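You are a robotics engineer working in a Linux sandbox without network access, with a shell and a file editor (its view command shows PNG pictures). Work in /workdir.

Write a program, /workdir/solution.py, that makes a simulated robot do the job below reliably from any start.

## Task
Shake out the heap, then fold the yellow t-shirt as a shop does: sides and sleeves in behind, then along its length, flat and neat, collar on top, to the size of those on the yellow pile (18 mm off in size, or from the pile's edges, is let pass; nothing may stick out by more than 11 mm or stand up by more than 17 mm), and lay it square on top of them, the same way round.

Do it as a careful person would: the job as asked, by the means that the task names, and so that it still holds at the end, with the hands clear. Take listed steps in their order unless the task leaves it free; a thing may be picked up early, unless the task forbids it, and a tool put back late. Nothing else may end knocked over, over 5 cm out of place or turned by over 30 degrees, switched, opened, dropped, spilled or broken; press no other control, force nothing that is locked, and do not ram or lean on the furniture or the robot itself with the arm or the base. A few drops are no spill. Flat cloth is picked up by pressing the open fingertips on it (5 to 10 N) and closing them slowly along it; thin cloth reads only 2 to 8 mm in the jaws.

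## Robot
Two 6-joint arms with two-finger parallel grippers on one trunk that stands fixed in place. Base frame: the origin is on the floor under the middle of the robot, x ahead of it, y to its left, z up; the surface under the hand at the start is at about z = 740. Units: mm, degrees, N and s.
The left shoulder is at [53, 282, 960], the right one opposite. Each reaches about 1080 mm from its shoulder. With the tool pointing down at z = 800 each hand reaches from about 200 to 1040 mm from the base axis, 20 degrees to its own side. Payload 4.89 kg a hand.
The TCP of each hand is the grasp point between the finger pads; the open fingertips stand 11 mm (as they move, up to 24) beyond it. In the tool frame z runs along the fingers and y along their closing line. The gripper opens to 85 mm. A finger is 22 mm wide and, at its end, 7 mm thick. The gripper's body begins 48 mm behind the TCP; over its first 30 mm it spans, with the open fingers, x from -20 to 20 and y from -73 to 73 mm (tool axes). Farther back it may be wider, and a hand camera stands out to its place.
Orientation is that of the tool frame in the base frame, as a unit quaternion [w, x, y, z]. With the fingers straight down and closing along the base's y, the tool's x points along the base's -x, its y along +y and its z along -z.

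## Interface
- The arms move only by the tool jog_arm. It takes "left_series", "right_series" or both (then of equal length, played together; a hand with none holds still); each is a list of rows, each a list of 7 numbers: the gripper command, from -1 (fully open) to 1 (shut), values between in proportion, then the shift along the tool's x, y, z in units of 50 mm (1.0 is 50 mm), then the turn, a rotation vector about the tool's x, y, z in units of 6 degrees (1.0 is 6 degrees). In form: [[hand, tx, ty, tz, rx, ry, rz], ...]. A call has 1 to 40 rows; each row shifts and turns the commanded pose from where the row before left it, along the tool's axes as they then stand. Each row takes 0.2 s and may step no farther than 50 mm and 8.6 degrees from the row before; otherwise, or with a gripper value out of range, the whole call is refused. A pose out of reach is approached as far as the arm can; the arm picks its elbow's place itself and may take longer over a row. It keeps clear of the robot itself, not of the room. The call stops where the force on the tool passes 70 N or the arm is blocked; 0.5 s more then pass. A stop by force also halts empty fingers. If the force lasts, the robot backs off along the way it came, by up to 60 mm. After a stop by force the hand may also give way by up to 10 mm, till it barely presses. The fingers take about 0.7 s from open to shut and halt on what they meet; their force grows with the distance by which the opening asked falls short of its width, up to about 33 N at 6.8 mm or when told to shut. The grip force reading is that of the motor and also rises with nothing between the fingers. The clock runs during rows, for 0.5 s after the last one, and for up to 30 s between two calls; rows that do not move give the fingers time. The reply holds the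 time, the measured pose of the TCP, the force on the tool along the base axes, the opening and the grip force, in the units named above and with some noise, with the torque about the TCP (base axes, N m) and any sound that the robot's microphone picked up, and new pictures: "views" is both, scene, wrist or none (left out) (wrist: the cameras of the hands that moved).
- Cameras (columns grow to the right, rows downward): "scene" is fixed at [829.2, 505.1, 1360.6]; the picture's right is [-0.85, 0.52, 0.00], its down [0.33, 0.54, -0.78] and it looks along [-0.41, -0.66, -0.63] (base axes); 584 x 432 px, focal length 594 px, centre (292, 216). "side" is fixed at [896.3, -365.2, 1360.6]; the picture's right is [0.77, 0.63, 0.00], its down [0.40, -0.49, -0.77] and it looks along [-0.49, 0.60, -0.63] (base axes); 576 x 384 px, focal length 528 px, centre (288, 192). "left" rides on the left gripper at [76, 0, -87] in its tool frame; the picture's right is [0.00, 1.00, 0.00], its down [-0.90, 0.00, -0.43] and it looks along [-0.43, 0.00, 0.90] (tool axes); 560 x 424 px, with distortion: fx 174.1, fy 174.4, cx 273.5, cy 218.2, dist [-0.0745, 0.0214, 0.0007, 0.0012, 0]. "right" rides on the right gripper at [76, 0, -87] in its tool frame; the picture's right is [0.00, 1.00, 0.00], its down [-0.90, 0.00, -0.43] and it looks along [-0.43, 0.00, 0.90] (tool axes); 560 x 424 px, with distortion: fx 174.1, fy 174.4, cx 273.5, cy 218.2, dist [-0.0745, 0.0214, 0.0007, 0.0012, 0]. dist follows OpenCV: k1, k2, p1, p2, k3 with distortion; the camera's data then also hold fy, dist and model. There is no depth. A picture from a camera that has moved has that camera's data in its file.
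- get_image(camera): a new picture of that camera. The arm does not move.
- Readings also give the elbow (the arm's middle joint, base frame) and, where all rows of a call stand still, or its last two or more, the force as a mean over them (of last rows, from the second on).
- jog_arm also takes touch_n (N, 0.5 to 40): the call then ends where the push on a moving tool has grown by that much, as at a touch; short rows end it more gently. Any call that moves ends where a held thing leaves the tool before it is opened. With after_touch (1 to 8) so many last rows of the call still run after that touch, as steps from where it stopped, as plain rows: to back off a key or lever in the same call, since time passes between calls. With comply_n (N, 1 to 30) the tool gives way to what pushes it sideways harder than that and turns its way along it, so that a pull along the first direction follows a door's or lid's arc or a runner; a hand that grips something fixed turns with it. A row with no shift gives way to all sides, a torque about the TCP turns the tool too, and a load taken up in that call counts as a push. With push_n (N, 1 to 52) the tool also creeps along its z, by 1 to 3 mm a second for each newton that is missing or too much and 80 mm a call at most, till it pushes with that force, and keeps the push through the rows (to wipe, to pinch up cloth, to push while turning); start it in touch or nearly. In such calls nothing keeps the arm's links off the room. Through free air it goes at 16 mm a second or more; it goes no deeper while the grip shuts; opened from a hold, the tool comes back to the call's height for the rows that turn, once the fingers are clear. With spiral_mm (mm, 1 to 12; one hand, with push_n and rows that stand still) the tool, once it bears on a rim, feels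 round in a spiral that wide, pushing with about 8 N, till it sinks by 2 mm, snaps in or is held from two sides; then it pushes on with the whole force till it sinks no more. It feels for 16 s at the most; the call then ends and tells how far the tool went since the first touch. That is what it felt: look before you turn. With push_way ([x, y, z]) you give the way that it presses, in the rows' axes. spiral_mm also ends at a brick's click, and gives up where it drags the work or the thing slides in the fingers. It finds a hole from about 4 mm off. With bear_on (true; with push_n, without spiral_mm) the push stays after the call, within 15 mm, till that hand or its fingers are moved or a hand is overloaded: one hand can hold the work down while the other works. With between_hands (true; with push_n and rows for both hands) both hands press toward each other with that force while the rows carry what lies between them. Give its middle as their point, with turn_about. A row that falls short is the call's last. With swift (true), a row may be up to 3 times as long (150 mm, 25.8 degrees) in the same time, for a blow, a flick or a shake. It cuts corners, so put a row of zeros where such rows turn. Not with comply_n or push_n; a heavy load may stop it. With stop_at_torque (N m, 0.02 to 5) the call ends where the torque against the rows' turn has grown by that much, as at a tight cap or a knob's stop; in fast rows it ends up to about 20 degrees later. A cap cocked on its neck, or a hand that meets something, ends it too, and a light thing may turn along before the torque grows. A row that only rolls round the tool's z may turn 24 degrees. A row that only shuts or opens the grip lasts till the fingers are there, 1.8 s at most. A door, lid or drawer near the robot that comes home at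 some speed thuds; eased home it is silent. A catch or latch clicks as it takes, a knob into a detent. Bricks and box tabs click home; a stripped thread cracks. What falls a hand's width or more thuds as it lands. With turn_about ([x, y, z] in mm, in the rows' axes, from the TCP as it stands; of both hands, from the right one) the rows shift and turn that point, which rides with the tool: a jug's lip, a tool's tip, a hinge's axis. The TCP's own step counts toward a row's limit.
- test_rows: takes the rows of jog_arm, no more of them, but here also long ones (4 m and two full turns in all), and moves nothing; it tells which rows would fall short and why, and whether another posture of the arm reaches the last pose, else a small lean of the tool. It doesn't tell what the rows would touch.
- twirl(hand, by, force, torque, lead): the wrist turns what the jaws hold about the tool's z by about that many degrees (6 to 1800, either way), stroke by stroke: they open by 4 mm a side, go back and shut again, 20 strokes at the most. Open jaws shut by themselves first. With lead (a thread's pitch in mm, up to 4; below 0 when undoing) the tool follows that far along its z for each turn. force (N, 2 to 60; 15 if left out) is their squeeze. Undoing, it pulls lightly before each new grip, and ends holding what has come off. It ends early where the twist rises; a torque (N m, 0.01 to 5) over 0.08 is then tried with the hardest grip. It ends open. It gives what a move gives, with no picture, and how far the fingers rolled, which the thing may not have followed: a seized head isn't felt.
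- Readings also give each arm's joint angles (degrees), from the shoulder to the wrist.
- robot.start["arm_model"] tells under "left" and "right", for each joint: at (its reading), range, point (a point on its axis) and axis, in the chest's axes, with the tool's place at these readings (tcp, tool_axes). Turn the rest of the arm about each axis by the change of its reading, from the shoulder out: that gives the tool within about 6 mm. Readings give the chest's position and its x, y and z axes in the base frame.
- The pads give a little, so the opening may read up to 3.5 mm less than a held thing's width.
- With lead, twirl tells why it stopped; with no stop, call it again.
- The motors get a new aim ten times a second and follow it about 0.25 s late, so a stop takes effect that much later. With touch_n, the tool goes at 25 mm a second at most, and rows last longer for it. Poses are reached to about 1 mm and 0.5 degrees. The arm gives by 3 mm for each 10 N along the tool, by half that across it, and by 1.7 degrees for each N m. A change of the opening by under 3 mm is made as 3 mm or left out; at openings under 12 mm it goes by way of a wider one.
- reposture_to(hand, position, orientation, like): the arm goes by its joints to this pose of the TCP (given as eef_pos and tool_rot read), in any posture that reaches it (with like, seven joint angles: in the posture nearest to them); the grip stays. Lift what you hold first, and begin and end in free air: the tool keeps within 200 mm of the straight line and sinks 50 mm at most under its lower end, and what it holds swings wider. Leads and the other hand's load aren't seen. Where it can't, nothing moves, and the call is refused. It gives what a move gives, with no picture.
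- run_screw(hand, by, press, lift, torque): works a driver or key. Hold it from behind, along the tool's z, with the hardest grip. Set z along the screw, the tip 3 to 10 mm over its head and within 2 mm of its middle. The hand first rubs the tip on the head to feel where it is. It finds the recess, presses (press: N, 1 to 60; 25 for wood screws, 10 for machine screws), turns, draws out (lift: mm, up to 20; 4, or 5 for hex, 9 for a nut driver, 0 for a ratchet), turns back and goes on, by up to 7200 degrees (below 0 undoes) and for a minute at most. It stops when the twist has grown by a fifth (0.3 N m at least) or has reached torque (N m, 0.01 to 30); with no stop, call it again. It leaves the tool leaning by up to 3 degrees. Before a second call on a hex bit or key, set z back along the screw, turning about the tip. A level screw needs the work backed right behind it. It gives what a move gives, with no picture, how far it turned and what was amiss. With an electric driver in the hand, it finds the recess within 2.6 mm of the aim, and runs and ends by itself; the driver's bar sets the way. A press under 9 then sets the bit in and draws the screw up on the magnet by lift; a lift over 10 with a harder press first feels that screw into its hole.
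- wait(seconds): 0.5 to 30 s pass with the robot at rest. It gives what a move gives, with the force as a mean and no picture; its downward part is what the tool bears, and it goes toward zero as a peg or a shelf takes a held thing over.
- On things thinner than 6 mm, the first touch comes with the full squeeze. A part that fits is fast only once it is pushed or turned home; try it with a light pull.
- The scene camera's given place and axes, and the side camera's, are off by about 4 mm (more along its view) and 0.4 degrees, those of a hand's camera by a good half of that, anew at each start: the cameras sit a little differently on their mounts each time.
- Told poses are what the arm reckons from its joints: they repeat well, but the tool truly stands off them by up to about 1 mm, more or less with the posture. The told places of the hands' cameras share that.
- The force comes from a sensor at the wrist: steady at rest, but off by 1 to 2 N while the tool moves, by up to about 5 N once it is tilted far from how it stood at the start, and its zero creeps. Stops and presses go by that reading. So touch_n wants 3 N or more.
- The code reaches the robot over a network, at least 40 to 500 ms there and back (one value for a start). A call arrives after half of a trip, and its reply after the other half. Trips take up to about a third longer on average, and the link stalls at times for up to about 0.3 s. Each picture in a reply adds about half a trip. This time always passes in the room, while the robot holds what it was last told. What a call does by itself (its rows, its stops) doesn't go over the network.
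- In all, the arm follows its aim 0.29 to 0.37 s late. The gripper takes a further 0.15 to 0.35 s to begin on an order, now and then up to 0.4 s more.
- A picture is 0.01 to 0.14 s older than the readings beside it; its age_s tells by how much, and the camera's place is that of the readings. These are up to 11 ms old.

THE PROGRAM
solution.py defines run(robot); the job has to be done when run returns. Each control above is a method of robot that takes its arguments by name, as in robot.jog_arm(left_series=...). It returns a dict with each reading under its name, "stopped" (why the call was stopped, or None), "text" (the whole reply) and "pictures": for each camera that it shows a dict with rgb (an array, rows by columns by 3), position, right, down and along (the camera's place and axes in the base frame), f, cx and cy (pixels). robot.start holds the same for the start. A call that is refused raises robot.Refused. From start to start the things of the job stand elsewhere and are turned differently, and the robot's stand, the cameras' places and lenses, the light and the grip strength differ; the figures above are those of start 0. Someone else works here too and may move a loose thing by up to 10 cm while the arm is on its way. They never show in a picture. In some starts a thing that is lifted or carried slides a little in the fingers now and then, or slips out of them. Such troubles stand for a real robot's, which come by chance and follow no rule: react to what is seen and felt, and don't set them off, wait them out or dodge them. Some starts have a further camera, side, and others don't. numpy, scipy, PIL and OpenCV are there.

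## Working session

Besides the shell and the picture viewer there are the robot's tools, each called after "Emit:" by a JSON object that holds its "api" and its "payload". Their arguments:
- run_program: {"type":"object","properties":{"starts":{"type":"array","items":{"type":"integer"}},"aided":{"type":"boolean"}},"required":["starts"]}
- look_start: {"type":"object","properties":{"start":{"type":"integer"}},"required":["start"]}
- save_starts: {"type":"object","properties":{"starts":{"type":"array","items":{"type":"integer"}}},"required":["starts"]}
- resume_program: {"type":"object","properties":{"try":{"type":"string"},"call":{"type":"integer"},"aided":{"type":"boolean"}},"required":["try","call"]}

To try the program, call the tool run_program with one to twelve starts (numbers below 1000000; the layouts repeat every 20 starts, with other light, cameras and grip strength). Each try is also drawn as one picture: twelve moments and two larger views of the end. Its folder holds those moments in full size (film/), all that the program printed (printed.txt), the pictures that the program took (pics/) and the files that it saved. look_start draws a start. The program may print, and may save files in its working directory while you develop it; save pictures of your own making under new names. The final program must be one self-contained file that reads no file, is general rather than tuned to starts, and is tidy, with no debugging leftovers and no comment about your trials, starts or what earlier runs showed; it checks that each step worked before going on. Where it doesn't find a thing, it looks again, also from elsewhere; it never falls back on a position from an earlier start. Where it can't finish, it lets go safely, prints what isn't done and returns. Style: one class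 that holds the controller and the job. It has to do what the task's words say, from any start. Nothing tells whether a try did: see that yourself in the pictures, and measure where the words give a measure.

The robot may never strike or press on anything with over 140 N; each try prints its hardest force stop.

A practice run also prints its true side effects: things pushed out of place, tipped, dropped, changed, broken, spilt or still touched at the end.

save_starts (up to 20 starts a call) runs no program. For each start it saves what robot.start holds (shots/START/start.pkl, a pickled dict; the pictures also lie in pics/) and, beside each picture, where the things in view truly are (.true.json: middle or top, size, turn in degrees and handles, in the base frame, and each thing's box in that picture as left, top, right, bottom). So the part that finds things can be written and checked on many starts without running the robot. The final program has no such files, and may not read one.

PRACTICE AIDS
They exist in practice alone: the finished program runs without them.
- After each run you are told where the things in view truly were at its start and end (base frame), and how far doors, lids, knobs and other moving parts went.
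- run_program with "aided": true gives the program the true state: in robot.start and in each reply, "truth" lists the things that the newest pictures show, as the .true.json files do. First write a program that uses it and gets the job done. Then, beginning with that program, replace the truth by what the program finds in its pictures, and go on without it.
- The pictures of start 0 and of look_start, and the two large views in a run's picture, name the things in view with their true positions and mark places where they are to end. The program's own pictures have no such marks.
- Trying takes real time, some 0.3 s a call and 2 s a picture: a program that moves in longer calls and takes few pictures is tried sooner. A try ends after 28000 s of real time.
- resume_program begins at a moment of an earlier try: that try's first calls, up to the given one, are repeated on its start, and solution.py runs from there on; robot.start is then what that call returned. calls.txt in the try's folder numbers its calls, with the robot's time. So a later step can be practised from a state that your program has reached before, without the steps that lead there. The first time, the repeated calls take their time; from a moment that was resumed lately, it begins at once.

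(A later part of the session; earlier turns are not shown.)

```bash
cd /workdir && sed -n 1,380p src/main.py
```

```text
"""Shake out a heaped t-shirt, fold it as a shop does and lay it on the pile."""
from types import SimpleNamespace

import cv2
import numpy as np
from scipy.spatial.transform import Rotation

HANDS = ("left", "right")
SIDE = {"left": 1, "right": -1}
OTHER = {"left": "right", "right": "left"}
DOWN = np.diag([-1.0, 1.0, -1.0])

TABLE = 740.0       # height of the table top
PILE = 45.0         # height of the pile over the table
TIP = 24.0          # the shut fingertips stand this far beyond the TCP
OPEN = 85.0         # widest opening of the jaws
LEFT_LIMIT = 620.0  # the left wrist keeps to this side of the wall
SHELF = (700.0, 1465.0)  # the arms keep in front of this x or below this z
MOST_ROLL = 168.0   # the last joint turns no farther
FOLD_X = 625.0      # the shirt is folded lying sideways, this far from the robot
TIME_LIMIT = 1900.0

# Top-down maps cover this part of the table: first index along x, second along y.
CELL = 2.0
CORNER = np.array([200.0, -660.0])
GRID = np.stack(np.meshgrid(np.arange(200.0, 1000, CELL), np.arange(-660.0, 680, CELL), indexing="ij"), -1)

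# The outline of a wide-open finger in its hand's picture, in focal lengths from the centre.
FINGER_IN_VIEW = np.array([(0.37, 0.6), (0.29, 0.11), (0.46, 0.11), (0.92, 0.37), (2.0, 1.2), (2.0, 2.0)])

# Rough measures of the open shirt, to recognise it by; the folds go by what is seen.
BODY_WIDTH = 355.0
BODY_LENGTH = 475.0
ARMPIT = 270.0
SIDE_SPAN = 352.0  # from a hem corner to the tip of the sleeve


def unit(v):
    return np.asarray(v, float) / np.linalg.norm(v)


def heading(v):
    return float(np.degrees(np.arctan2(v[1], v[0])))


def direction(degrees):
    return np.array([np.cos(np.radians(degrees)), np.sin(np.radians(degrees))])


def left_of(v):
    return np.array([-v[1], v[0]])


def pose(xy, height, roll=0.0, tilt=(0.0, 0.0)):
    """A hand pose: fingertip x, y and height over the table, the roll about the fingers,
    and the tilt (degrees) of the fingers from straight down toward x and toward y."""
    return np.array([xy[0], xy[1], height, roll, tilt[0], tilt[1]], float)


def tool_frame(p):
    """The TCP and the tool's axes at a hand pose."""
    swing = Rotation.from_rotvec([p[5], -p[4], 0.0], degrees=True)
    axes = (swing * Rotation.from_euler("z", p[3], degrees=True)).as_matrix() @ DOWN
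    return np.array([p[0], p[1], TABLE + p[2]]) - TIP * axes[:, 2], axes


def pair(middle, height, span, turn=0.0, pitch=0.0, leans=(0.0, 0.0)):
    """Poses of two hands that hold an edge between them, with the pads along that edge.
    Both pitch ahead, and each leans its wrist away from the other one."""
    ahead = direction(turn)
    return {h: pose(np.asarray(middle) + SIDE[h] * span / 2 * left_of(ahead), height, turn - 90 * SIDE[h],
                    pitch * ahead - SIDE[h] * lean * left_of(ahead)) for h, lean in zip(HANDS, leans)}


def arm_heading(hand, point):
    """Where an arm points when its wrist stands over a point."""
    out = point[:2] - [60.0, 420.0 * SIDE[hand]]
    return heading(out) + SIDE[hand] * np.degrees(np.arcsin(min(133 / np.linalg.norm(out), 1)))


def arm_shape(hand, p):
    """How far the arm is stretched at a hand pose, and the arm as capsules (end, end, radius).
    A wrist that stands close over its shoulder counts as drawn in."""
    tcp, axes = tool_frame(p)
    x, y, z = axes.T
    base = np.array([60.0, 420.0 * SIDE[hand], 960.0])
    wrist3 = tcp - 242 * z
    swing = arm_heading(hand, wrist3)
    ahead, across = np.r_[direction(swing), 0], np.r_[direction(swing + 90), 0]
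    inward = -SIDE[hand] * across
    wrist2 = wrist3 - 100 * unit(np.cross(z, across))
    wrist1 = wrist2 - 127 * inward
    far, high = (wrist1 - base) @ ahead, wrist1[2] - base[2]
    stretch = np.hypot(far, high)
    rise = np.arctan2(high, far) + np.arccos(np.clip((425**2 + stretch**2 - 392**2) / (850 * stretch), -1, 1))
    elbow = base + 425 * (np.cos(rise) * ahead + [0, 0, np.sin(rise)])
    capsules = [(elbow, wrist1, 42), (wrist1, wrist2, 42), (wrist2, wrist3, 42),
                (base + 138 * inward, elbow + 138 * inward, 55), (elbow + 138 * inward, elbow, 66),
                (wrist3 - 20 * z, tcp - 130 * z, 42), (tcp - 130 * z, tcp - 10 * z, 30),
                (tcp - 55 * z - 45 * y, tcp - 55 * z + 45 * y, 30), (tcp - 100 * z, tcp - 87 * z + 76 * x, 25)]
    return min(stretch, 1.3 * far) if far < 200 else stretch, capsules


def in_reach(hand, p):
    """The pose, with the fingers leaning away from the shoulder or toward it as far as reach needs."""
    swing = arm_heading(hand, p[:2] - 266 * np.sin(np.radians(p[4:])))
    p = np.r_[p[:3], np.clip(p[3], swing - MOST_ROLL, swing + MOST_ROLL), p[4:]]
    outward = unit(p[:2] - [60.0, 420.0 * SIDE[hand]])
    leaning = lambda degrees: p + np.r_[0, 0, 0, 0, degrees * outward]
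    stretch = arm_shape(hand, p)[0]
    if 175 <= stretch <= 803:
        return p
    low, high = 0.0, (80.0 - p[4:] @ outward if stretch > 803 else -50.0)
    for _ in range(9):
        middle = (low + high) / 2
        now = arm_shape(hand, leaning(middle))[0]
        if now <= 803 if stretch > 803 else now >= 175:
            high = middle
        else:
            low = middle
    return leaning(high)


def room_at(poses):
    """How much room (mm) is left at these poses: to the other arm, the room and the end of reach."""
    shapes = {h: arm_shape(h, poses[h]) for h in HANDS}
    share = np.linspace(0, 1, 12)[:, None]
    spots = {h: np.concatenate([a + share * (b - a) for a, b, _ in shapes[h][1]]) for h in HANDS}
    radii = {h: np.repeat([r for _, _, r in shapes[h][1]], len(share)) for h in HANDS}
    apart = np.linalg.norm(spots["left"][:, None] - spots["right"], axis=2)
    between = (apart - radii["left"][:, None] - radii["right"]).min()
    shelf = min(((SHELF - spots[h][:, ::2]).max(axis=1) - radii[h]).min() for h in HANDS)
    reach = 3 * (816 - max(shapes[h][0] for h in HANDS))
    return min(between - 20, shelf, LEFT_LIMIT - spots["left"][:, 1].max(), reach)


def project(camera, points):
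    """Where points of the base frame show in a camera's picture."""
    ray = points - np.asarray(camera["position"])
    depth = np.maximum(ray @ np.asarray(camera["along"]), 1.0)
    x, y = ray @ np.asarray(camera["right"]) / depth, ray @ np.asarray(camera["down"]) / depth
    k1, k2, p1, p2, k3 = camera.get("dist", np.zeros(5))
    r2 = np.minimum(x * x + y * y, 9.0)
    gain = 1 + k1 * r2 + k2 * r2**2 + k3 * r2**3
    x, y = x * gain + 2 * p1 * x * y + p2 * (r2 + 2 * x * x), y * gain + p1 * (r2 + 2 * y * y) + 2 * p2 * x * y
    return camera["f"] * x + camera["cx"], camera.get("fy", camera["f"]) * y + camera["cy"]


def blobs(mask):
    """The connected parts of a map with their holes filled, largest first."""
    mask = cv2.morphologyEx(mask.astype(np.uint8), cv2.MORPH_OPEN, np.ones((3, 3), np.uint8))
    outlines = cv2.findContours(mask, cv2.RETR_EXTERNAL, cv2.CHAIN_APPROX_SIMPLE)[0]
    outlines = sorted((c for c in outlines if cv2.contourArea(c) * CELL**2 > 2500), key=cv2.contourArea, reverse=True)
    return [cv2.drawContours(np.zeros_like(mask), [c], -1, 1, -1) > 0 for c in outlines]


def sample(mask, points):
    """A map's values at points of the table."""
    cell = np.rint((points - CORNER) / CELL).astype(int)
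    return mask[np.clip(cell[..., 0], 0, mask.shape[0] - 1), np.clip(cell[..., 1], 0, mask.shape[1] - 1)]


def outermost(points, way, depth=6.0):
    """The middle of the points that lie farthest along a direction."""
    along = points @ way
    best = points[along.argmax()]
    return points[(along > along.max() - depth) & (np.linalg.norm(points - best, axis=1) < 60)].mean(0)


def edges(points, ahead, low, high):
    """The right and the left edge of an outline, as the median over a stretch along a direction."""
    along, across = points @ ahead, points @ left_of(ahead)
    slices = [across[abs(along - s) <= 2] for s in np.arange(low, high + 1, 4.0)]
    found = [(s.min() - CELL / 2, s.max() + CELL / 2) for s in slices if len(s)]
    if not found:
        raise RuntimeError("an edge of the cloth is not where it should be")
    return np.median(found, axis=0)


def fit_rectangle(points, near):
    """Middle, heading, length and width of a roughly rectangular outline that lies near a heading."""
    turn = near
    for _ in range(3):
        ahead = direction(turn)
        along = points @ ahead
        middle, reach = (along.min() + along.max()) / 2, np.ptp(along)
        back = edges(points, ahead, middle - 0.38 * reach, middle - 0.08 * reach)
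        front = edges(points, ahead, middle + 0.02 * reach, middle + 0.32 * reach)
        turn += np.degrees((front - back).mean() / (0.4 * reach))
    ahead = direction(turn)
    along = points @ ahead
    low, high = np.percentile(along, [0.3, 99.7])
    right, left = edges(points, ahead, low + 30, high - 45)
    return SimpleNamespace(middle=(low + high) / 2 * ahead + (right + left) / 2 * left_of(ahead),
                           turn=turn, length=high - low + CELL, width=left - right)


class ShirtFolder:
    """Moves both arms, looks through the hand cameras and carries out the job."""

    def __init__(self, robot):
        self.robot = robot
        self.state = robot.start
        self.aim = {h: self.measured(h, 0.0) for h in HANDS}
        self.opening = {h: float(self.state[h + "_width"]) for h in HANDS}
        self.holding = set()
        self.wood = {}
        self.pile = None
        self.tray = np.zeros(GRID.shape[:2], bool)
        self.lane = 200.0  # the shirt is shaken out around this y
        self.berth = {}    # the y of its middle for folding, with the collar to the right (1) or left (-1)
        self.on_pile = False

    # ---- moving ----

    def frame(self, hand):
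        w, x, y, z = self.state[hand + "_tool_rot"]
        return np.array(self.state[hand + "_eef_pos"], float), Rotation.from_quat([x, y, z, w]).as_matrix()

    def measured(self, hand, near_roll):
        """The hand's pose as the robot reads it."""
        tcp, axes = self.frame(hand)
        finger = axes[:, 2]
        tilt = finger[:2] / max(np.linalg.norm(finger[:2]), 1e-9) * np.degrees(np.arccos(np.clip(-finger[2], -1, 1)))
        upright = Rotation.from_rotvec([-tilt[1], tilt[0], 0.0], degrees=True).apply(axes[:, 1])
        roll = (heading(upright) - 90 - near_roll + 180) % 360 - 180 + near_roll
        tip = tcp + TIP * finger
        return pose(tip, tip[2] - TABLE, roll, tilt)

    def plan(self, legs, step=45.0, turn=8.0):
        """Poses of both hands, row by row, along legs that each give the goal of one hand or both."""
        aim = dict(self.aim)
        path = [{h: in_reach(h, aim[h]) for h in HANDS}]
        for leg in legs:
            start, aim = aim, {**aim, **leg}
            at = lambda share: {h: in_reach(h, start[h] + share * (aim[h] - start[h])) for h in HANDS}
            marks = np.linspace(0, 1, 13)
            coarse = [at(share) for share in marks]
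            cost = [max(max(np.linalg.norm(tool_frame(b[h])[0] - tool_frame(a[h])[0]) / step,
                            np.linalg.norm((b[h] - a[h])[3:]) / turn) for h in HANDS) + 1e-6
                    for a, b in zip(coarse, coarse[1:])]
            spent = np.r_[0, np.cumsum(cost)]
            rows = int(np.ceil(spent[-1]))
            path += [at(np.interp(spent[-1] * k / rows, spent, marks)) for k in range(1, rows + 1)]
        return path[1:], aim

    def room_along(self, legs):
        return min(map(room_at, self.plan(legs)[0]))

    def roomy(self, choices, enough=12.0):
        """The first of several ways (lists of legs) that leaves the arms room, or else the roomiest."""
        tried = []
        for legs in choices:
            tried.append((self.room_along(legs), legs))
            if tried[-1][0] >= enough:
                break
        return max(tried, key=lambda t: t[0])[1]

    def rows_for(self, path, hands, limit):
        """Rows of jog_arm that take the hands along a path; steps over the limit are divided."""
        series = {h: [] for h in hands}
        frames = {h: self.frame(h) for h in hands}
        for poses in path:
            steps = {}
            for h in hands:
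                (tcp, axes), frames[h] = frames[h], tool_frame(poses[h])
                steps[h] = axes.T @ (frames[h][0] - tcp), Rotation.from_matrix(axes.T @ frames[h][1])
            parts = int(max(max(np.linalg.norm(shift) / 49.5, np.degrees(spin.magnitude()) / 8.5)
                            for shift, spin in steps.values()) / limit) + 1
            for h, (shift, spin) in steps.items():
                share = spin.as_rotvec(degrees=True) / parts
                for k in range(parts):
                    local = Rotation.from_rotvec(-k * share, degrees=True).apply(shift / parts)
                    series[h].append([self.grip_command(h), *(local / 50).tolist(), *(share / 6).tolist()])
        return series

    def grip_command(self, hand):
        return float(np.clip(1 - 2 * self.opening[hand] / OPEN, -1, 1))

    def jog(self, series, **options):
        """One call of the robot; what a hand holds must still be there afterwards."""
        self.state = self.robot.jog_arm(**{h + "_series": rows for h, rows in series.items()}, **options)
        for h in self.holding:
            if self.state[h + "_width"] < 0.6:
                self.take_up_poses()
                raise RuntimeError(f"the cloth slipped from the {h} hand")

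    def take_up_poses(self):
        self.aim = {h: self.measured(h, self.aim[h][3]) for h in HANDS}

    def move(self, *legs, step=45.0, settle=0, let_go=(), **options):
        """Move along the legs and check the arrival. let_go: hands that first open where they stand."""
        path, aim = self.plan(legs, step * (3 if options.get("swift") else 1))
        if min(map(room_at, path)) < min(-20, room_at(self.aim_in_reach()) - 5):
            raise RuntimeError("there is no room for the next move")
        hands = [h for h in HANDS if h in let_go or any(h in leg for leg in legs)]
        self.holding -= set(let_go)
        series = self.rows_for(path + path[-1:] * settle, hands, 3 if options.get("swift") else 1)
        if let_go:
            series = {h: [[self.grip_command(h), 0, 0, 0, 0, 0, 0]] + rows for h, rows in series.items()}
        views = options.pop("views", "none")
        count = len(series[hands[0]])
        for first in range(0, count, 40):
            self.jog({h: rows[first:first + 40] for h, rows in series.items()},
                     views=views if first + 40 >= count else "none", **options)
            if self.state["stopped"]:
                break
        missed = max(np.linalg.norm(self.frame(h)[0] - tool_frame(path[-1][h])[0]) for h in hands)
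        if self.state["stopped"] or missed > 15:
            self.take_up_poses()
            if "touch_n" not in options:
                raise RuntimeError(f"a move ended early ({self.state['stopped'] or 'out of reach'})")
        else:
            self.aim = aim

    def aim_in_reach(self):
        return {h: in_reach(h, self.aim[h]) for h in HANDS}

    def shifted(self, hands, x=0.0, y=0.0, up=0.0):
        return {h: self.aim[h] + [x, y, up, 0, 0, 0] for h in hands}

    def span(self):
        return float(np.linalg.norm((self.aim["left"] - self.aim["right"])[:3]))

    # ---- handling cloth ----

    @staticmethod
    def approach(spots, aside=None):
        """The legs that bring the fingertips down on spots (poses on the table) while another hand goes
        aside. Where the hands are to stand close, the right one comes in from its own side."""
        close = len(spots) == 2 and abs(spots["left"][1] - spots["right"][1]) < 120
        steps = ((140, -130), (80, 0), (8, 0)) if close else ((140, 0), (8, 0))
        legs = [{h: p + [0, y * (h == "right"), up, 0, 0, 0] for h, p in spots.items()} for up, y in steps]
        legs[0].update(aside or {})
        return legs

    def clear_of_tray(self, points, margin):
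        tray = GRID[self.tray][::7]
        return all(np.linalg.norm(tray - point[:2], axis=1).min() > margin for point in points)

    def pinch(self, spots, width, sweep=None, least=0.6, aside=None):
        """Set the open fingertips on cloth that lies on the table, and take hold of it."""
        if not self.clear_of_tray(spots.values(), 30):
            raise RuntimeError("the cloth lies too near the tray")
        self.opening.update(dict.fromkeys(spots, width))
        self.move(*self.approach(spots, aside))
        return self.take_hold(list(spots), sweep, least)

    def take_hold(self, hands, sweep=None, least=0.6):
        """Press the fingertips on the cloth and shut them along it; tells whether they hold enough.
        With sweep (a direction) the finger on that side stays where it is and the other comes all the way."""
        series = {}
        for h in hands:
            axes = self.frame(h)[1]
            closing = unit(axes[:2, 1])
            travel = 0.4 if sweep is None else np.sign(closing @ sweep) * (self.opening[h] / 2 - 2)
            shift = (axes.T @ np.r_[travel / 4 * closing, 0] / 50).tolist()
            start = self.grip_command(h)
            series[h] = ([[start, 0, 0, 0, 0, 0, 0]] * 2
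                         + [[start + (1 - start) * share, *shift, 0, 0, 0] for share in (0.2, 0.4, 0.6, 1.0)]
                         + [[1, 0.002, 0, 0, 0, 0, 0], [1, -0.002, 0, 0, 0, 0, 0]])
            self.opening[h] = 0.0
        self.jog(series, push_n=7)
        self.take_up_poses()
        if all(least <= self.state[h + "_width"] < 18 for h in hands):
            self.holding |= set(hands)
            return True
        back = np.zeros(2) if sweep is None else -30 * sweep
        self.release(hands, self.shifted(hands, *back, 12), self.shifted(hands, *back, 120))
        return False

    def release(self, hands, *legs, width=38.0, **options):
        """Open the jaws, then move along the legs."""
        for h in hands:
            self.opening[h] = width
        self.move(*legs, let_go=hands, **options)

    def shake(self, hands):
        jerks = [(-30, 45), (40, -45), (-30, 45), (40, -45), (0, 0)]
        self.move(*[self.shifted(hands, x=x, up=up) for x, up in jerks], settle=2, swift=True)
```

```bash
cd /workdir && sed -n 380,720p src/main.py
```

```text
        self.move(*[self.shifted(hands, x=x, up=up) for x, up in jerks], settle=2, swift=True)

    def stretch(self, most):
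        """Draw the hands apart till the cloth between them is taut, and ease off again."""
        if most < 6:
            return
        along = (self.aim["left"] - self.aim["right"])[:2] / self.span()
        apart = lambda by: {h: self.aim[h] + np.r_[SIDE[h] * by / 2 * along, 0, 0, 0, 0] for h in HANDS}
        self.move(apart(most), touch_n=3)
        if self.state["stopped"]:
            self.move(apart(-16))

    def lay(self, depth, end, turn=0.0):
        """Draw what hangs from both hands out on the table, away from the robot, and let go.
        It is laid less turned than asked where the arms have no room."""
        steps = ((depth + 70, depth + 25), (depth + 25, depth - 50), (depth - 20, depth - 150),
                 (70, 45), (0, 10), (-32, 11), (-40, 80))
        legs = self.roomy([pair(np.asarray(end) - back * direction(share * turn), up, self.span(), share * turn)
                           for back, up in steps] for share in (1.0, 0.75, 0.5, 0.25, 0.0))
        self.move(*legs[:5])
        self.release(HANDS, *legs[5:], step=35)

    # ---- seeing ----

    def top_down(self, hand, height):
        """What a hand's newest picture shows of a level plane: maps of seen, yellow and blue."""
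        camera = self.state["pictures"][hand]
        columns, rows = project(camera, np.dstack([GRID, np.full(GRID.shape[:2], TABLE + height)]))
        light = np.log(cv2.GaussianBlur(camera["rgb"].astype(np.float32), (0, 0), 0.6) + 8)
        red, green, blue = np.moveaxis(light, -1, 0)
        free = np.ones(red.shape, np.uint8)
        outline = np.r_[FINGER_IN_VIEW, FINGER_IN_VIEW[::-1] * [-1, 1]] * camera["f"] + [camera["cx"], camera["cy"]]
        cv2.fillPoly(free, [outline.astype(np.int32)], 0)
        layers = np.dstack([2 * green - red - blue, red - blue, free]).astype(np.float32)
        yellowness, warmth, seen = np.moveaxis(
            cv2.remap(layers, columns.astype(np.float32), rows.astype(np.float32), cv2.INTER_LINEAR), -1, 0)
        seen = seen > 0.99
        if hand not in self.wood:
            table = seen & (GRID[..., 0] > 350)
            self.wood[hand] = np.median(yellowness[table]), np.median(warmth[table])
        return (seen, seen & (yellowness - self.wood[hand][0] > 0.23), seen & (warmth - self.wood[hand][1] < -1.0))

    @staticmethod
    def agreed(views):
        """Where all the views that see a place show cloth or tray, and where they show yellow and blue."""
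        seen = np.any([v[0] for v in views], axis=0)
        every = lambda maps: seen & np.all([m | ~v[0] for m, v in zip(maps, views)], axis=0)
        close = lambda m: cv2.morphologyEx(m.astype(np.uint8), cv2.MORPH_CLOSE, np.ones((5, 5), np.uint8)) > 0
        return every([close(v[1] | v[2]) for v in views]), every([v[1] for v in views]), every([v[2] for v in views])

    def look(self, goals, height):
        """Look down from these hand poses, between the open fingers."""
        self.opening.update(dict.fromkeys(goals, OPEN))
        self.move(goals, settle=1, views="wrist")
        return [self.top_down(h, height) for h in goals]

    def look_for_shirt(self, goals, height=6.0):
        """The outline of the loose shirt and of the print on it, or None. What the pile hides is left out."""
        views = self.look(goals, height)
        for hand, (seen, _, _) in zip(goals, views):
            eye = np.asarray(self.state["pictures"][hand]["position"])
            for level in (0, 45, 90):
                seen &= ~sample(self.tray, GRID + (eye[:2] - GRID) * level / (eye[2] - TABLE))
        filled, yellow, blue = self.agreed(views)
        for part in blobs(filled):
            if (part & yellow).sum() > 0.4 * part.sum() and part.sum() * CELL**2 > 10000:
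                return SimpleNamespace(mask=part, points=GRID[part], blue=part & blue)
        return None

    def overview(self, ahead=0.0, aside=0.0, up=0.0):
        return self.look_for_shirt({h: pose((630 + ahead, self.lane + aside + 140 * SIDE[h]), 370 + up) for h in HANDS})

    def find_shirt(self):
        """Look for the loose shirt with both hands, from other places if need be."""
        for place in ((0, 0, 0), (-140, 0, 40), (100, 60, 0), (0, -300, 40)):
            shirt = self.overview(*place)
            if shirt:
                return shirt
        raise RuntimeError("the shirt is not in sight on the table")

    def look_at_folded(self, middle, height):
        """Look from over two opposite corners, so that thick edges show at their true places."""
        goals = {h: pose(middle + [70 + 100 * SIDE[h], 130 * SIDE[h]], height) for h in HANDS}
        return self.look_for_shirt(goals, 12.0) or self.find_shirt()

    def keep_off(self, tray):
        """Choose the places of work, as near the middle as the tray allows. The shoulders slope away from it."""
        self.tray = cv2.dilate(tray.astype(np.uint8), np.ones((9, 9), np.uint8)) > 0
        x, y = GRID[tray].T
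        at_collar = (y - 0.25 * np.maximum(abs(x - FOLD_X) - 60, 0)).max()
        self.lane = float(np.clip(y.max() + 285, 185, 230))
        self.berth = {1: max(at_collar + 38, -100) + BODY_LENGTH / 2, -1: max(y.max() + 60, -90) + BODY_LENGTH / 2}

    def find_pile(self):
        """Find the tray and measure the top shirt on it."""
        for x, y in ((600, -250), (480, -330), (720, -330), (600, -50)):
            views = self.look({"left": pose((600, y + 480), 360), "right": pose((x, y), 360)}, 14.0)
            filled, yellow, blue = self.agreed(views[1:])
            for part in blobs(filled):
                middle, size, _ = cv2.minAreaRect(GRID[part].astype(np.float32))
                boxy = part.sum() * CELL**2 > 0.85 * size[0] * size[1]
                if boxy and 180 < min(size) and max(size) < 350 and (part & blue).sum() > 0.15 * part.sum():
                    self.keep_off(part)
                    self.pile = self.measure_pile(np.array(middle))
                    return
        raise RuntimeError("the pile is not in sight")

    def top_of_pile(self, middle, height):
        """The outline of the cloth on the tray, and the print on top. Seen from across the pile,
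        each edge of the top shirt hides the one below it."""
        views = []
        for offset in ((-20, -90), (120, -90), (120, 90), (-20, 90)):
            views += self.look({"right": pose(middle + offset, height + 152)}, height)
        yellow = self.agreed(views)[1]
        cloth = np.any([yellow & self.tray] + [part for part in blobs(yellow) if (part & self.tray).any()], axis=0)
        if cloth.sum() * CELL**2 < 10000:
            raise RuntimeError("the pile is not in sight")
        hull = cv2.convexHull(np.argwhere(cloth)[:, ::-1].astype(np.int32))
        top = cv2.fillConvexPoly(np.zeros(yellow.shape, np.uint8), hull, 1)
        prints = blobs((cv2.erode(top, np.ones((7, 7), np.uint8)) > 0) & ~yellow)
        return GRID[top > 0], GRID[prints[0]] if prints else np.empty((0, 2))

    def measure_pile(self, middle):
        """The place and size of the pile's top shirt; the print tells which end has the collar."""
        outline, logo = self.top_of_pile(middle, PILE - 7)
        if not len(logo):
            raise RuntimeError("the print on the pile is not in sight")
        pile = fit_rectangle(outline, heading(outline.mean(0) - logo.mean(0)))
        # The rounded edges lie in shade and are not seen as yellow.
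        pile.middle += 4 * direction(pile.turn + 42)
        pile.length += 10
        pile.width += 4
        pile.logo = logo
        return pile

    @staticmethod
    def find_body(shirt):
        """Where the body of an open shirt fits the outline best: hem, direction to the collar, fit (0 to 1)."""
        across, along = np.meshgrid(np.arange(-216.0, 217, 8), np.arange(-40.0, 441, 8))
        margin = np.minimum(BODY_WIDTH / 2 - abs(across), along)
        inside = margin > 6
        outside = (margin < -6) & (along < ARMPIT - 40)
        rim = inside & (margin < 50) & (along < ARMPIT)
        weight = (0.5 * inside / inside.sum() + 0.5 * rim / rim.sum() - outside / outside.sum()).astype(np.float32)
        middle = shirt.points.mean(0)
        steps = np.arange(-400.0, 401, 8)
        best = None
        for turn in range(0, 360, 3):
            up = direction(turn)
            patch = sample(shirt.mask, middle + steps[:, None, None] * up + steps[None, :, None] * left_of(up))
            score = cv2.matchTemplate(patch.astype(np.float32), weight, cv2.TM_CCORR)
            row, column = np.unravel_index(score.argmax(), score.shape)
            if best is None or score.max() > best.fit:
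                hem = middle + (steps[row] + 40) * up + (steps[column] + 216) * left_of(up)
                best = SimpleNamespace(fit=float(score.max()), hem=hem, up=up)
        best.face_up = shirt.blue.sum() * CELL**2 > 1500
        return best

    @staticmethod
    def find_sides(shirt, body):
        """The hem corner and the sleeve tip of each side; None where tucked away."""
        angle_at = lambda point: 360 * (np.linalg.norm(shirt.points - point, axis=1) < 70).sum() * CELL**2 / (np.pi * 70**2)
        top = shirt.points[(shirt.points - body.hem) @ body.up > ARMPIT + 20]
        sides = []
        for outward in (-left_of(body.up), left_of(body.up)):
            due = body.hem + BODY_WIDTH / 2 * outward
            near = shirt.points[np.linalg.norm(shirt.points - due, axis=1) < 150]
            corner = outermost(near, unit(outward - body.up), 3.0) if len(near) else None
            sleeve = outermost(top, outward) if len(top) else None
            if corner is not None and (np.linalg.norm(corner - due) > 40 or angle_at(corner) > 128):
                corner = None
            if sleeve is not None and ((sleeve - body.hem) @ outward < 198 or angle_at(sleeve) > 145):
                sleeve = None
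            sides.append((corner, sleeve))
        return sides

    @staticmethod
    def measure_flat(shirt, body):
        """The collar and axis of a shirt that lies open, its length at each side and in the middle,
        its widths, the area of each sleeve, and how far it is from straight."""
        points, ahead = shirt.points, -body.up
        hull = cv2.approxPolyDP(cv2.convexHull(points.astype(np.float32)), 2.0, True)[:, 0]
        chords = [(a, b) for a, b in zip(hull, np.roll(hull, 1, axis=0))
                  if np.linalg.norm(a - b) > 70 and (body.hem - (a + b) / 2) @ ahead > BODY_LENGTH - 130]
        if not chords:
            return None
        collar = np.mean(min(chords, key=lambda c: abs(unit(c[0] - c[1]) @ ahead)), axis=0)
        hem = (points @ ahead).max()
        low, high = (edges(points, ahead, hem - back - 60, hem - back) for back in (170, 50))
        slant = heading(ahead) + np.degrees((high - low).mean() / 120)
        waist = (hem - 140) * ahead + (low + high).mean() / 2 * left_of(ahead)
        ahead = unit(waist - collar)
        across = collar @ left_of(ahead)
        lengths = [-edges(points, left_of(ahead), across + side - 20, across + side + 20)[0] - collar @ ahead
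                   for side in (130, -130, 0)]
        out = (points - collar) @ left_of(ahead)
        return SimpleNamespace(collar=collar, ahead=ahead, lengths=np.array(lengths), widths=np.ptp([low, high], axis=1),
                               slant=(slant - heading(ahead) + 180) % 360 - 180,
                               sleeves=np.array([(side * out > BODY_WIDTH / 2 + 8).sum() * CELL**2 for side in (1, -1)]))

    # ---- shaking out ----

    def can_pinch(self, spots, aside=None, most_lean=14):
        upright = all(np.linalg.norm(in_reach(h, p)[4:] - p[4:]) < most_lean for h, p in spots.items())
        turnable = all(abs(in_reach(h, p)[3] - p[3]) < 25 for h, p in spots.items())
        return (upright and turnable and self.clear_of_tray(spots.values(), 40)
                and self.room_along(self.approach(spots, aside)) > 12)

    @staticmethod
    def parked(hand):
        return {hand: pose((560, 440) if hand == "left" else (520, -300), 300)}

    def take_tip(self, shirt, ways, hands, keep_other=False):
        """Pinch the end of the cloth that lies farthest along the first direction that a hand can take."""
        for way in ways:
            for hand in hands:
                roll = (heading(way) + 90 + 40 * SIDE[hand]) % 180 - 90 - 40 * SIDE[hand]
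                spots = {hand: pose(outermost(shirt.points, way) - 15 * way, 0, roll)}
                aside = None if keep_other else self.parked(OTHER[hand])
                if self.can_pinch(spots, aside):
                    if self.pinch(spots, 46, aside=aside):
                        return hand
                    raise RuntimeError("the hand pinched nothing")
        raise RuntimeError("the shirt is out of reach")

    def trail(self, hand, end):
        """Shake the shirt by one hand and draw it out, so that its lowest corner ends up farthest behind."""
        roll = self.aim[hand][3]
        rise = min(430 if self.on_pile else 160, 590 - self.aim[hand][2])
        self.move({**self.shifted([hand], up=rise), **self.parked(OTHER[hand])}, {hand: pose((450, 130), 590, roll)})
        self.on_pile = False
        self.shake([hand])
        self.move({hand: pose((335, 130), 555, roll)}, {hand: pose(end, 30, roll)})

    def put_down(self, hand):
        self.trail(hand, (860, 130))
        self.release([hand], self.shifted([hand], up=120))

    @staticmethod
    def ways_behind(shirt, end):
        far = shirt.points[np.linalg.norm(shirt.points - end, axis=1).argmax()]
        return [direction(heading(far - end) + off) for off in (0, 25, -25, 50, -50)]

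    def take_by_far_corners(self, shirt):
        """Whatever state the shirt is in, get two corners that lie far apart and lay it out by them."""
        middle = shirt.points.mean(0)
        ways = sorted((direction(a) for a in range(0, 360, 20)), key=lambda w: -((shirt.points - middle) @ w).max())
        self.put_down(self.take_tip(shirt, ways, HANDS))
        shirt = self.find_shirt()
        self.take_tip(shirt, self.ways_behind(shirt, (860, 130)), ["right"])
        end = (890, self.lane - 225)
        self.trail("right", end)
        shirt = self.look_for_shirt({"left": pose((560, 190), 300)})
        if not shirt:
            raise RuntimeError("the shirt is not in sight")
        self.take_tip(shirt, self.ways_behind(shirt, end), ["left"], keep_other=True)
        return self.lay_wide()

    def lifts(self, start, height):
        """Ways to lift what both hands hold at these poses till it hangs in front of the robot."""
        middle = (start["left"] + start["right"])[:2] / 2
        between = (start["left"] - start["right"])[:2]
        span, turn = np.linalg.norm(between), (heading(between) + 90) % 360 - 180
        leans = np.array([-SIDE[h] * start[h][4:] @ between / span for h in HANDS])
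        goal = np.array([500.0, self.lane])
        for lag, rise in ((2.0, 0.6), (1.0, 0.6), (0.5, 1.0), (0.5, 1.6)):
            yield [{h: start[h] + [0, 0, 60, 0, 0, 0] for h in HANDS}] + [
                pair(middle + share * (goal - middle), 70 + share**rise * 310, span, turn * (1 - share**lag), 0,
                     (1 - share**2) * leans) for share in (0.33, 0.67, 1.0)] + [pair(goal, height, span)]

    def take_pair(self, shirt, points, bites=(22, 22), scoop=None):
        """Pinch two corners of the cloth (the left hand's first), if the hands can. With scoop (the way
        into the cloth) the fingers take up the very edge, which leaves no crease."""
        along = unit(points[0] - points[1])
        turn = (heading(along) + 90) % 360 - 180
        if abs(turn) > 120:
            return False
        most_lean = 30 if scoop is not None and abs(turn) < 40 else 14
        places = []
        for point, bite in zip(points, bites):
            into = unit(shirt.points[np.linalg.norm(shirt.points - point, axis=1) < 50].mean(0) - point)
            places.append(point + (bite * into if scoop is None else 15 * scoop + 20 * (into @ along) * along))
        dip = 0 if scoop is None else 10 * scoop
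        for leans in ((0, 0), (0, 20), (20, 0), (20, 20), (0, -20), (0, 35)):
            spots = {h: pose(place, 0, turn - 90 * SIDE[h], dip - SIDE[h] * lean * along)
                     for h, place, lean in zip(HANDS, places, leans)}
            if self.can_pinch(spots, None, most_lean) and any(self.room_along(self.approach(spots) + legs) > 14
                                                              for legs in self.lifts(spots, 380)):
                if self.pinch(spots, 42, scoop):
                    return True
                raise RuntimeError("a hand pinched nothing")
        return False

    def lift_pair(self, height, widest):
        """Lift what both hands hold, stretch it and shake it."""
        self.move(*self.roomy(self.lifts(self.aim, height), 22))
        self.stretch(min(widest - self.span(), 130))
        self.shake(HANDS)

    def lay_wide(self):
        """Lay the shirt out by two corners that lie far apart; returns where they end up."""
        self.lift_pair(380, 540)
        self.lay(340, (770, self.lane))
        return [self.aim[h][:2] - [40, 0] for h in HANDS]

    def lay_sideways(self, shirt, corner, sleeve, order=None, scoop=False, bite=22):
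        """Take the shirt by a hem corner and its sleeve, if the hands can, and lay it out sideways:
        with order 1 the collar to the right, with -1 to the left, with none so that it is turned over."""
        ahead = direction(heading(corner - sleeve) - 90)
        over = 1 if (shirt.points.mean(0) - corner) @ ahead > 0 else -1
        order = order or over
        if not self.take_pair(shirt, (corner, sleeve)[::order], (bite, 22)[::order], over * ahead if scoop else None):
            return False
        self.lift_pair(550, SIDE_SPAN)
        if order > 0:
            self.lay(490, (FOLD_X + 190, self.berth[1] + 39), 13)
        else:
            self.lay(490, (FOLD_X + 190, self.berth[-1] - 210 + self.span() / 2), -11)
        return True

    def take_by_trailing_corner(self, shirt, ends):
        """From a shirt laid out by far corners, take the corner that trails and its neighbour."""
        tip = outermost(shirt.points, np.array([-1.0, 0.0]))
        nearby = [shirt.points[np.linalg.norm(shirt.points - end, axis=1) < 120] for end in ends]
        if not all(map(len, nearby)):
            return False
        ends = [outermost(points, unit([0.5, SIDE[h]])) for h, points in zip(HANDS, nearby)]
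        end = min(ends, key=lambda e: np.linalg.norm(e - tip))
        if (ends[0] + ends[1])[0] / 2 - tip[0] > 280:
            return self.lay_sideways(shirt, end, tip, bite=12)
        return self.lay_sideways(shirt, tip, end)

    def take_by_side(self, shirt, body, flat, sides, turn_over):
        """Lay an open shirt out anew by a side that shows whole. The side that hangs free comes out
        smooth, so the better one is held. The arms have more room with the collar to the right."""
        choices = []
        for index, (corner, sleeve) in enumerate(sides):
            if corner is None or sleeve is None or body.fit < 0.72:
                continue
            smooth = bool(flat) and flat.lengths[index] > BODY_LENGTH - 35 and self.sleeve_is_spread(flat, index)
            for order in (1, -1):
```

```bash
cd /workdir && sed -n 720,1030p src/main.py
```

```text
            for order in (1, -1):
                same_face = order != (1, -1)[index]
                wrong_face = (body.face_up == same_face) == smooth
                choices.append(((-order, same_face and turn_over, not smooth, wrong_face), corner, sleeve, order))
        return any(self.lay_sideways(shirt, corner, sleeve, order, scoop=body.fit > 0.82)
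                   for _, corner, sleeve, order in sorted(choices, key=lambda c: c[0]))

    def take_by_sleeves(self, shirt, sides):
        """Let the shirt hang from both sleeves, so that the hem falls free and front and back meet again."""
        tips = sorted((sleeve for _, sleeve in sides if sleeve is not None), key=lambda tip: -tip[1])
        return len(tips) == 2 and any(self.take_pair(shirt, tips[::order]) for order in (1, -1)) and self.lay_wide()

    def slack(self):
        """The checks are strict at first and let a few millimetres more pass as time goes by."""
        return min(self.state["t"] / 150, 7.0)

    def sleeve_is_spread(self, flat, index):
        return flat.sleeves[index] > 6300 - 150 * self.slack()

    def cramped(self, body):
        """With the collar to the left and the pile near, the right hand cannot fold the length."""
        return body.up[1] > 0.7 and self.berth[-1] > 212

    def lies_ready(self, body, flat):
        """Face down, flat and straight, with both sleeves spread, where the hands can fold it."""
        if not flat or body.face_up or body.fit < 0.9 or self.cramped(body):
            return False
        middle, slack = flat.collar + BODY_LENGTH / 2 * flat.ahead, self.slack()
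        berth = self.berth[1 if flat.ahead[1] > 0 else -1]
        return (abs(flat.ahead[0]) < 0.25 and abs(middle[0] - FOLD_X) < 50 and berth - 35 < middle[1] < max(berth + 28, 205)
                and flat.lengths.min() > BODY_LENGTH - 16 - 2 * slack and np.ptp(flat.lengths) < 18 + 2 * slack
                and flat.widths.min() > BODY_WIDTH - 28 - 2 * slack and abs(flat.slant) < 4.5 + slack / 2
                and self.sleeve_is_spread(flat, 0) and self.sleeve_is_spread(flat, 1))

    def shake_out(self):
        """Work the shirt, step by step, from whatever state it is in till it lies ready to be folded."""
        ends, lays, hangs, faces = None, 0, 0, []
        while self.state["t"] < TIME_LIMIT - 120:
            shirt = self.find_shirt()
            body = self.find_body(shirt)
            if body.fit > (0.62 if lays or hangs else 0.72):
                flat, sides = self.measure_flat(shirt, body), self.find_sides(shirt, body)
                if self.lies_ready(body, flat):
                    return flat
                turn_over = body.fit < 0.8 or faces[-1:] == [body.face_up]
                faces.append(body.face_up)
                promising = lays < (8 if body.fit > 0.9 else 3) and not self.cramped(body)
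                if promising and self.take_by_side(shirt, body, flat, sides, turn_over):
                    ends, lays = None, lays + 1
                    continue
                if hangs < 3 and (lays or not hangs) and (tips := self.take_by_sleeves(shirt, sides)):
                    ends, lays, hangs, faces = tips, 0, hangs + 1, []
                    continue
                if not promising and lays < 10 and self.take_by_side(shirt, body, flat, sides, turn_over):
                    ends, lays = None, lays + 1
                    continue
            if ends and self.take_by_trailing_corner(shirt, ends):
                ends, lays = None, 1
            else:
                ends, lays, hangs, faces = self.take_by_far_corners(shirt), 0, 0, []
        raise RuntimeError("the shirt would not lie flat")

    # ---- folding ----

    def arch(self, goals, height, tilt, more_lean, stroke):
        """The legs that carry pinched points over to the goals, the fingers turning to point back,
        and three more that stroke the edge flat as the open fingers are drawn out beyond.
        A grip that is askew to the fold ends askew the other way."""
        legs = [{} for _ in range(11)]
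        for h, goal in goals.items():
            start = self.aim[h]
            way = goal - start[:2]
            onward = unit(way)
            lean = start[4:] @ left_of(onward) * left_of(onward)
            swing = more_lean * unit(goals[OTHER[h]] - goal) - tilt * onward
            askew = (start[3] - heading(onward)) % 180 - 90
            for leg, angle in zip(legs, np.linspace(0, np.pi, 9)[1:]):
                up = 0.39 * np.linalg.norm(way) * np.sin(angle) + height * min(1, 2 * angle / np.pi)
                leg[h] = pose(start[:2] + way * (1 - np.cos(angle)) / 2, up, start[3] - 2 * askew * angle / np.pi,
                              lean + swing * angle / np.pi)
            for leg, (beyond, up) in zip(legs[8:], ((stroke / 2, 5), (stroke, 10), (stroke + 8, 100))):
                leg[h] = legs[7][h] + np.r_[beyond * onward, up, 0, 0, 0]
        return legs

    def fold_over(self, goals, height, tilt, stroke):
        """Carry the pinched edge over to the goals and let go."""
        legs = self.roomy((self.arch(goals, height, max(tilt - less, 0), lean, stroke)
                           for less, lean in ((0, 0), (0, 10), (12, 0), (12, 10), (25, 0), (25, 10), (40, 15))), 20)
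        self.move(*legs[:8], step=35)
        self.release(HANDS, *legs[8:], width=26, step=30)

    @staticmethod
    def looks(look, *place):
        """Fresh looks at the shirt, for a pinch that may have to be tried again."""
        for _ in range(3):
            yield look(*place)
        raise RuntimeError("the hands get no hold of the cloth")

    def fold_side(self, flat, side):
        """Fold a side in, by its sleeve and its hem corner."""
        outward = side * left_of(flat.ahead)
        turn = heading(outward * np.sign(outward[0]))
        hem = flat.lengths[(1, -1).index(side)]
        for shirt in self.looks(self.find_shirt):
            along, out = (shirt.points - flat.collar) @ flat.ahead, (shirt.points - flat.collar) @ outward
            arm, foot = (along > 90) & (along < 165), abs(along - hem + 28) < 12
            if not (arm.any() and foot.any()):
                raise RuntimeError("the shirt has been moved")
            sleeve = outermost(shirt.points[arm], outward, 5.0) - 12 * outward
            corner = flat.collar + (hem - 24) * flat.ahead + (out[foot].max() - 13) * outward
            points = dict(zip(HANDS, sorted((sleeve, corner), key=lambda p: -p[1])))
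            if self.pinch({h: pose(points[h], 0, turn - 90 * SIDE[h], -6 * outward) for h in HANDS}, 35, -outward, 1.8):
                break
        goals = {}
        for h in HANDS:
            held = self.aim[h][:2]
            beyond = -11 if points[h] is sleeve else 8
            goals[h] = held - outward * (2 * ((held - flat.collar) @ outward - self.pile.width / 2) + beyond)
        self.fold_over(goals, 20, 50, 40)

    def check_sides(self, shirt, flat):
        """Both edges must run straight from the chest to the hem, as far apart as the pile is wide."""
        at = flat.collar @ flat.ahead
        found = np.array([edges(shirt.points, flat.ahead, at + s - 12, at + s + 12) for s in (60, 140, 240, 330, 415)])
        chest = found[:3].mean(0)
        outside = (found - chest) * [-1, 1]
        slack = self.slack()
        if (abs(np.ptp(chest) - self.pile.width + 1) > 12 + slack or abs(outside[:3]).max() > 8 + slack
                or outside[3:].max() > 10 + slack or outside[3:].min() < -24 - slack):
            raise RuntimeError("the sides are not folded straight")

    def end_points(self, shirt, ahead, inset):
        """Two points on the end of the folded shirt, this far in from its sides: the left one first."""
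        end = (shirt.points @ ahead).max()
        right, left = edges(shirt.points, ahead, end - 60, end - 25)
        return [across * left_of(ahead) - edges(shirt.points, left_of(ahead), across - 10, across + 10)[0] * ahead
                for across in (left - inset, right + inset)]

    def pinch_end(self, points, ahead, rolls, bite, tilt, least, most_lean):
        """Scoop up all the layers at two points of an end (for the left and the right hand). A hand
        that would lean out over the end by more than most_lean takes the corner at a slant instead."""
        width = bite + 6
        apart = unit(points[0] - points[1])

        def spot(hand, point, roll, lean, slant=0):
            inward = -SIDE[hand] * apart
            way = unit(np.sin(np.radians(slant)) * inward - np.cos(np.radians(slant)) * ahead)
            twist = (heading(way) - heading(ahead)) % 360 - 180
            p = pose(point - slant / 2 * inward + (bite - width / 2) * way, 0, roll + twist, tilt * way + lean * inward)
            return p if slant or in_reach(hand, p)[4:] @ ahead < most_lean else spot(hand, point, roll, lean, 48)

        choices = [{h: spot(h, point, roll, lean) for h, point, roll in zip(HANDS, points, rolls)} for lean in (10, 15, 20, 4)]
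        spots = max(choices, key=lambda choice: min(self.room_along(self.approach(choice)), 25))
        return self.pinch(spots, width, -ahead, least)

    def fold_length(self, flat):
        """Bring the hem over to the shoulders, with the left hand at the farther corner."""
        ahead = flat.ahead
        away = left_of(ahead) * np.sign(left_of(ahead)[0])
        for shirt in self.looks(self.look_at_folded, flat.collar + BODY_LENGTH / 2 * ahead, 330):
            self.check_sides(shirt, flat)
            corners = sorted(self.end_points(shirt, ahead, 28), key=lambda p: -p[0])
            if self.pinch_end(corners, ahead, [heading(away)] * 2, 40, 9, 2.5, 2):
                break
        collar = np.percentile(shirt.points @ ahead, 0.1)
        middle = edges(shirt.points, ahead, collar + 50, collar + 200).mean() * left_of(ahead)
        fold = collar + self.pile.length + 7
        span = (self.aim["left"] - self.aim["right"])[:2] @ away
        goals = {h: (2 * fold - self.aim[h][:2] @ ahead) * ahead + middle + SIDE[h] * span / 2 * away for h in HANDS}
        self.fold_over(goals, 28, 30, 56)
        return middle + (collar + self.pile.length / 2) * ahead

    # ---- stacking ----

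    def measure_packet(self, shirt, ahead):
        """The place and size of the folded shirt, which must match the pile with nothing sticking out."""
        packet = fit_rectangle(shirt.points, heading(ahead))
        across = (shirt.points - packet.middle) @ left_of(direction(packet.turn))
        slack = self.slack()
        if (abs(packet.length - self.pile.length + 1) > 12 + slack or abs(packet.width - self.pile.width - 3) > 12 + slack
                or abs(across).max() - packet.width / 2 > 9 + slack):
            raise RuntimeError("the folded shirt does not match the pile")
        return packet

    def stack(self, middle, ahead):
        """Take the folded shirt by its fold, let it hang and lay it on the pile, collar on top."""
        for shirt in self.looks(self.look_at_folded, middle, 250):
            packet = self.measure_packet(shirt, ahead)
            ahead = direction(packet.turn)
            rolls = [packet.turn - 90 * SIDE[h] for h in HANDS]
            if self.pinch_end(self.end_points(shirt, ahead, 27), ahead, rolls, 36, 6, 4.0, 12):
                break
        span = self.span()
        held = (self.aim["left"] + self.aim["right"])[:2] / 2
        off_middle = (held - packet.middle) @ left_of(ahead)
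        askew = np.degrees((self.aim["right"] - self.aim["left"])[:2] @ ahead / span)
        hanging = held - 100 * ahead
        lift = ((held - 10 * ahead, 55, 1), (held - 90 * ahead, 185, 1), (hanging, 290, 1),
                ((hanging + [600, 60]) / 2, 310, 0.5), ((600, 60), 310, 0))
        self.move(*self.roomy(([pair(place, up, span, share * packet.turn, 0, (12 + share * lean,) * 2)
                                for place, up, share in lift] for lean in (0, 6, 13, 20)), 22), step=35)
        pile, way = self.pile, direction(self.pile.turn)
        end = 18 - packet.length / 2
        steps = ((240, 255, 0.6), (227, 210, 0.6), (175, 158, 0.6), (58, 53, 0.8), (0, 15, 1), (-25, 45, 1), (-28, 105, 0.5))
        stances = ((22, (15, 10), 28), (15, (25, 10), 28), (15, (25, 10), 14), (10, (30, 5), 12), (0, (30, 0), 0))
        legs = self.roomy(([pair(pile.middle + (end + max(along, -back)) * way + off_middle * left_of(way), PILE + up,
                                 span + 20 * (along < 0), pile.turn - askew, share * pitch, leans) for along, up, share in steps]
                           for pitch, leans, back in stances), 25)
        self.on_pile = True
        self.move(legs[0], step=40, settle=2)
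        self.move(*legs[1:5], step=25)
        self.release(HANDS, *legs[5:], step=25)

    def pat_flat(self):
        """Press the folds and the tucked-in sleeves down with the open fingertips."""
        pile, way = self.pile, direction(self.pile.turn)
        places = [(along, across) for across, alongs in ((86, (65, -10, -80)), (32, (-80, 25)), (-32, (25, -80)),
                                                         (-86, (-80, -10, 65))) for along in alongs]
        self.opening["right"] = 46
        self.move({**self.shifted(["right"], up=40), **self.parked("left")})
        self.move(*[{"right": pose(pile.middle + along * way + across * left_of(way), PILE + up, pile.turn + 90)}
                    for along, across in places for up in (55, 25, 7, 7.5, 55)])

    def fault_on_pile(self):
        """What is amiss with the shirt on the pile, or None. It must stay within the pile's edges,
        and its print must lie whole where that of the shirt below does."""
        pile = self.pile
        if self.overview():
            return "the shirt is not on the pile"
        outline, logo = self.top_of_pile(pile.middle, PILE + 21)
        self.move(self.shifted(["right"], up=110))
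        axes = np.array([direction(pile.turn), left_of(direction(pile.turn))]).T
        # The thin collar shows a little short, the round fold a little long.
        outline = (outline - pile.middle) @ axes + [7, 0]
        if abs(np.array([outline.max(0), -outline.min(0)]) - [pile.length / 2, pile.width / 2]).max() > 15:
            return "the shirt's edges do not meet those of the pile"
        if len(logo) < 0.8 * len(pile.logo) or np.linalg.norm(logo.mean(0) - pile.logo.mean(0)) > 35:
            return "the shirt's front does not lie smooth on top"
        return None

    def take_off_pile(self):
        """If the shirt is not on the table, feel for it on the pile, lift it off and put it down."""
        if self.overview():
            self.on_pile = False
            return
        for offset in ((40, 0), (-40, 0), (0, 50), (0, -50)):
            self.opening["right"] = 46
            spot = self.pile.middle + offset
            self.move({"right": pose(spot, 260, 90), **self.parked("left")}, {"right": pose(spot, 130, 90)})
            self.move({"right": pose(spot, 30, 90)}, touch_n=3)
            if self.take_hold(["right"]):
                return self.put_down("right")
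        raise RuntimeError("the shirt is not to be found")

    # ---- the job ----

    def let_go(self):
        """Open and raise the hands; what hangs from them is first put down on the clear part of the table."""
        self.take_up_poses()
        carrying = [h for h in HANDS if h in self.holding and self.state[h + "_width"] >= 0.6 and self.aim[h][2] > 70][-1:]
        self.holding = set()
        free = [h for h in HANDS if h not in carrying]
        self.release(free, {h: self.aim[h] + [0, 0, max(0, 130 - self.aim[h][2]), 0, 0, 0] for h in free})
        for hand in carrying:
            self.put_down(hand)

    def fold_and_stack(self):
        flat = self.shake_out()
        for side in (1, -1):
            self.fold_side(flat, side)
        middle = self.fold_length(flat)
        self.find_pile()
        self.stack(middle, flat.ahead)
        self.pat_flat()

    def work(self):
        """Do the job; after a setback let go safely and go on from how the shirt then lies."""
        amiss = None
        for _ in range(24):
            try:
                if not self.pile:
                    self.find_pile()
                if self.on_pile:
                    amiss = self.fault_on_pile()
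                    if not amiss or self.state["t"] > TIME_LIMIT - 550:
                        break
                    print(f"Beginning again: {amiss}.")
                    self.take_off_pile()
                    self.find_pile()
                amiss = "the shirt does not lie folded on the pile"
                if self.state["t"] > TIME_LIMIT - 120:
                    break
                self.fold_and_stack()
            except (RuntimeError, self.robot.Refused) as setback:
                amiss = amiss or str(setback)
                print(f"Setback: {setback}.")
                try:
                    self.let_go()
                except (RuntimeError, self.robot.Refused) as trouble:
                    print(f"Setback while letting go: {trouble}.")
        print(f"Not done: {amiss}." if amiss else "The shirt lies folded on the pile.")


def run(robot):
    ShirtFolder(robot).work()
```

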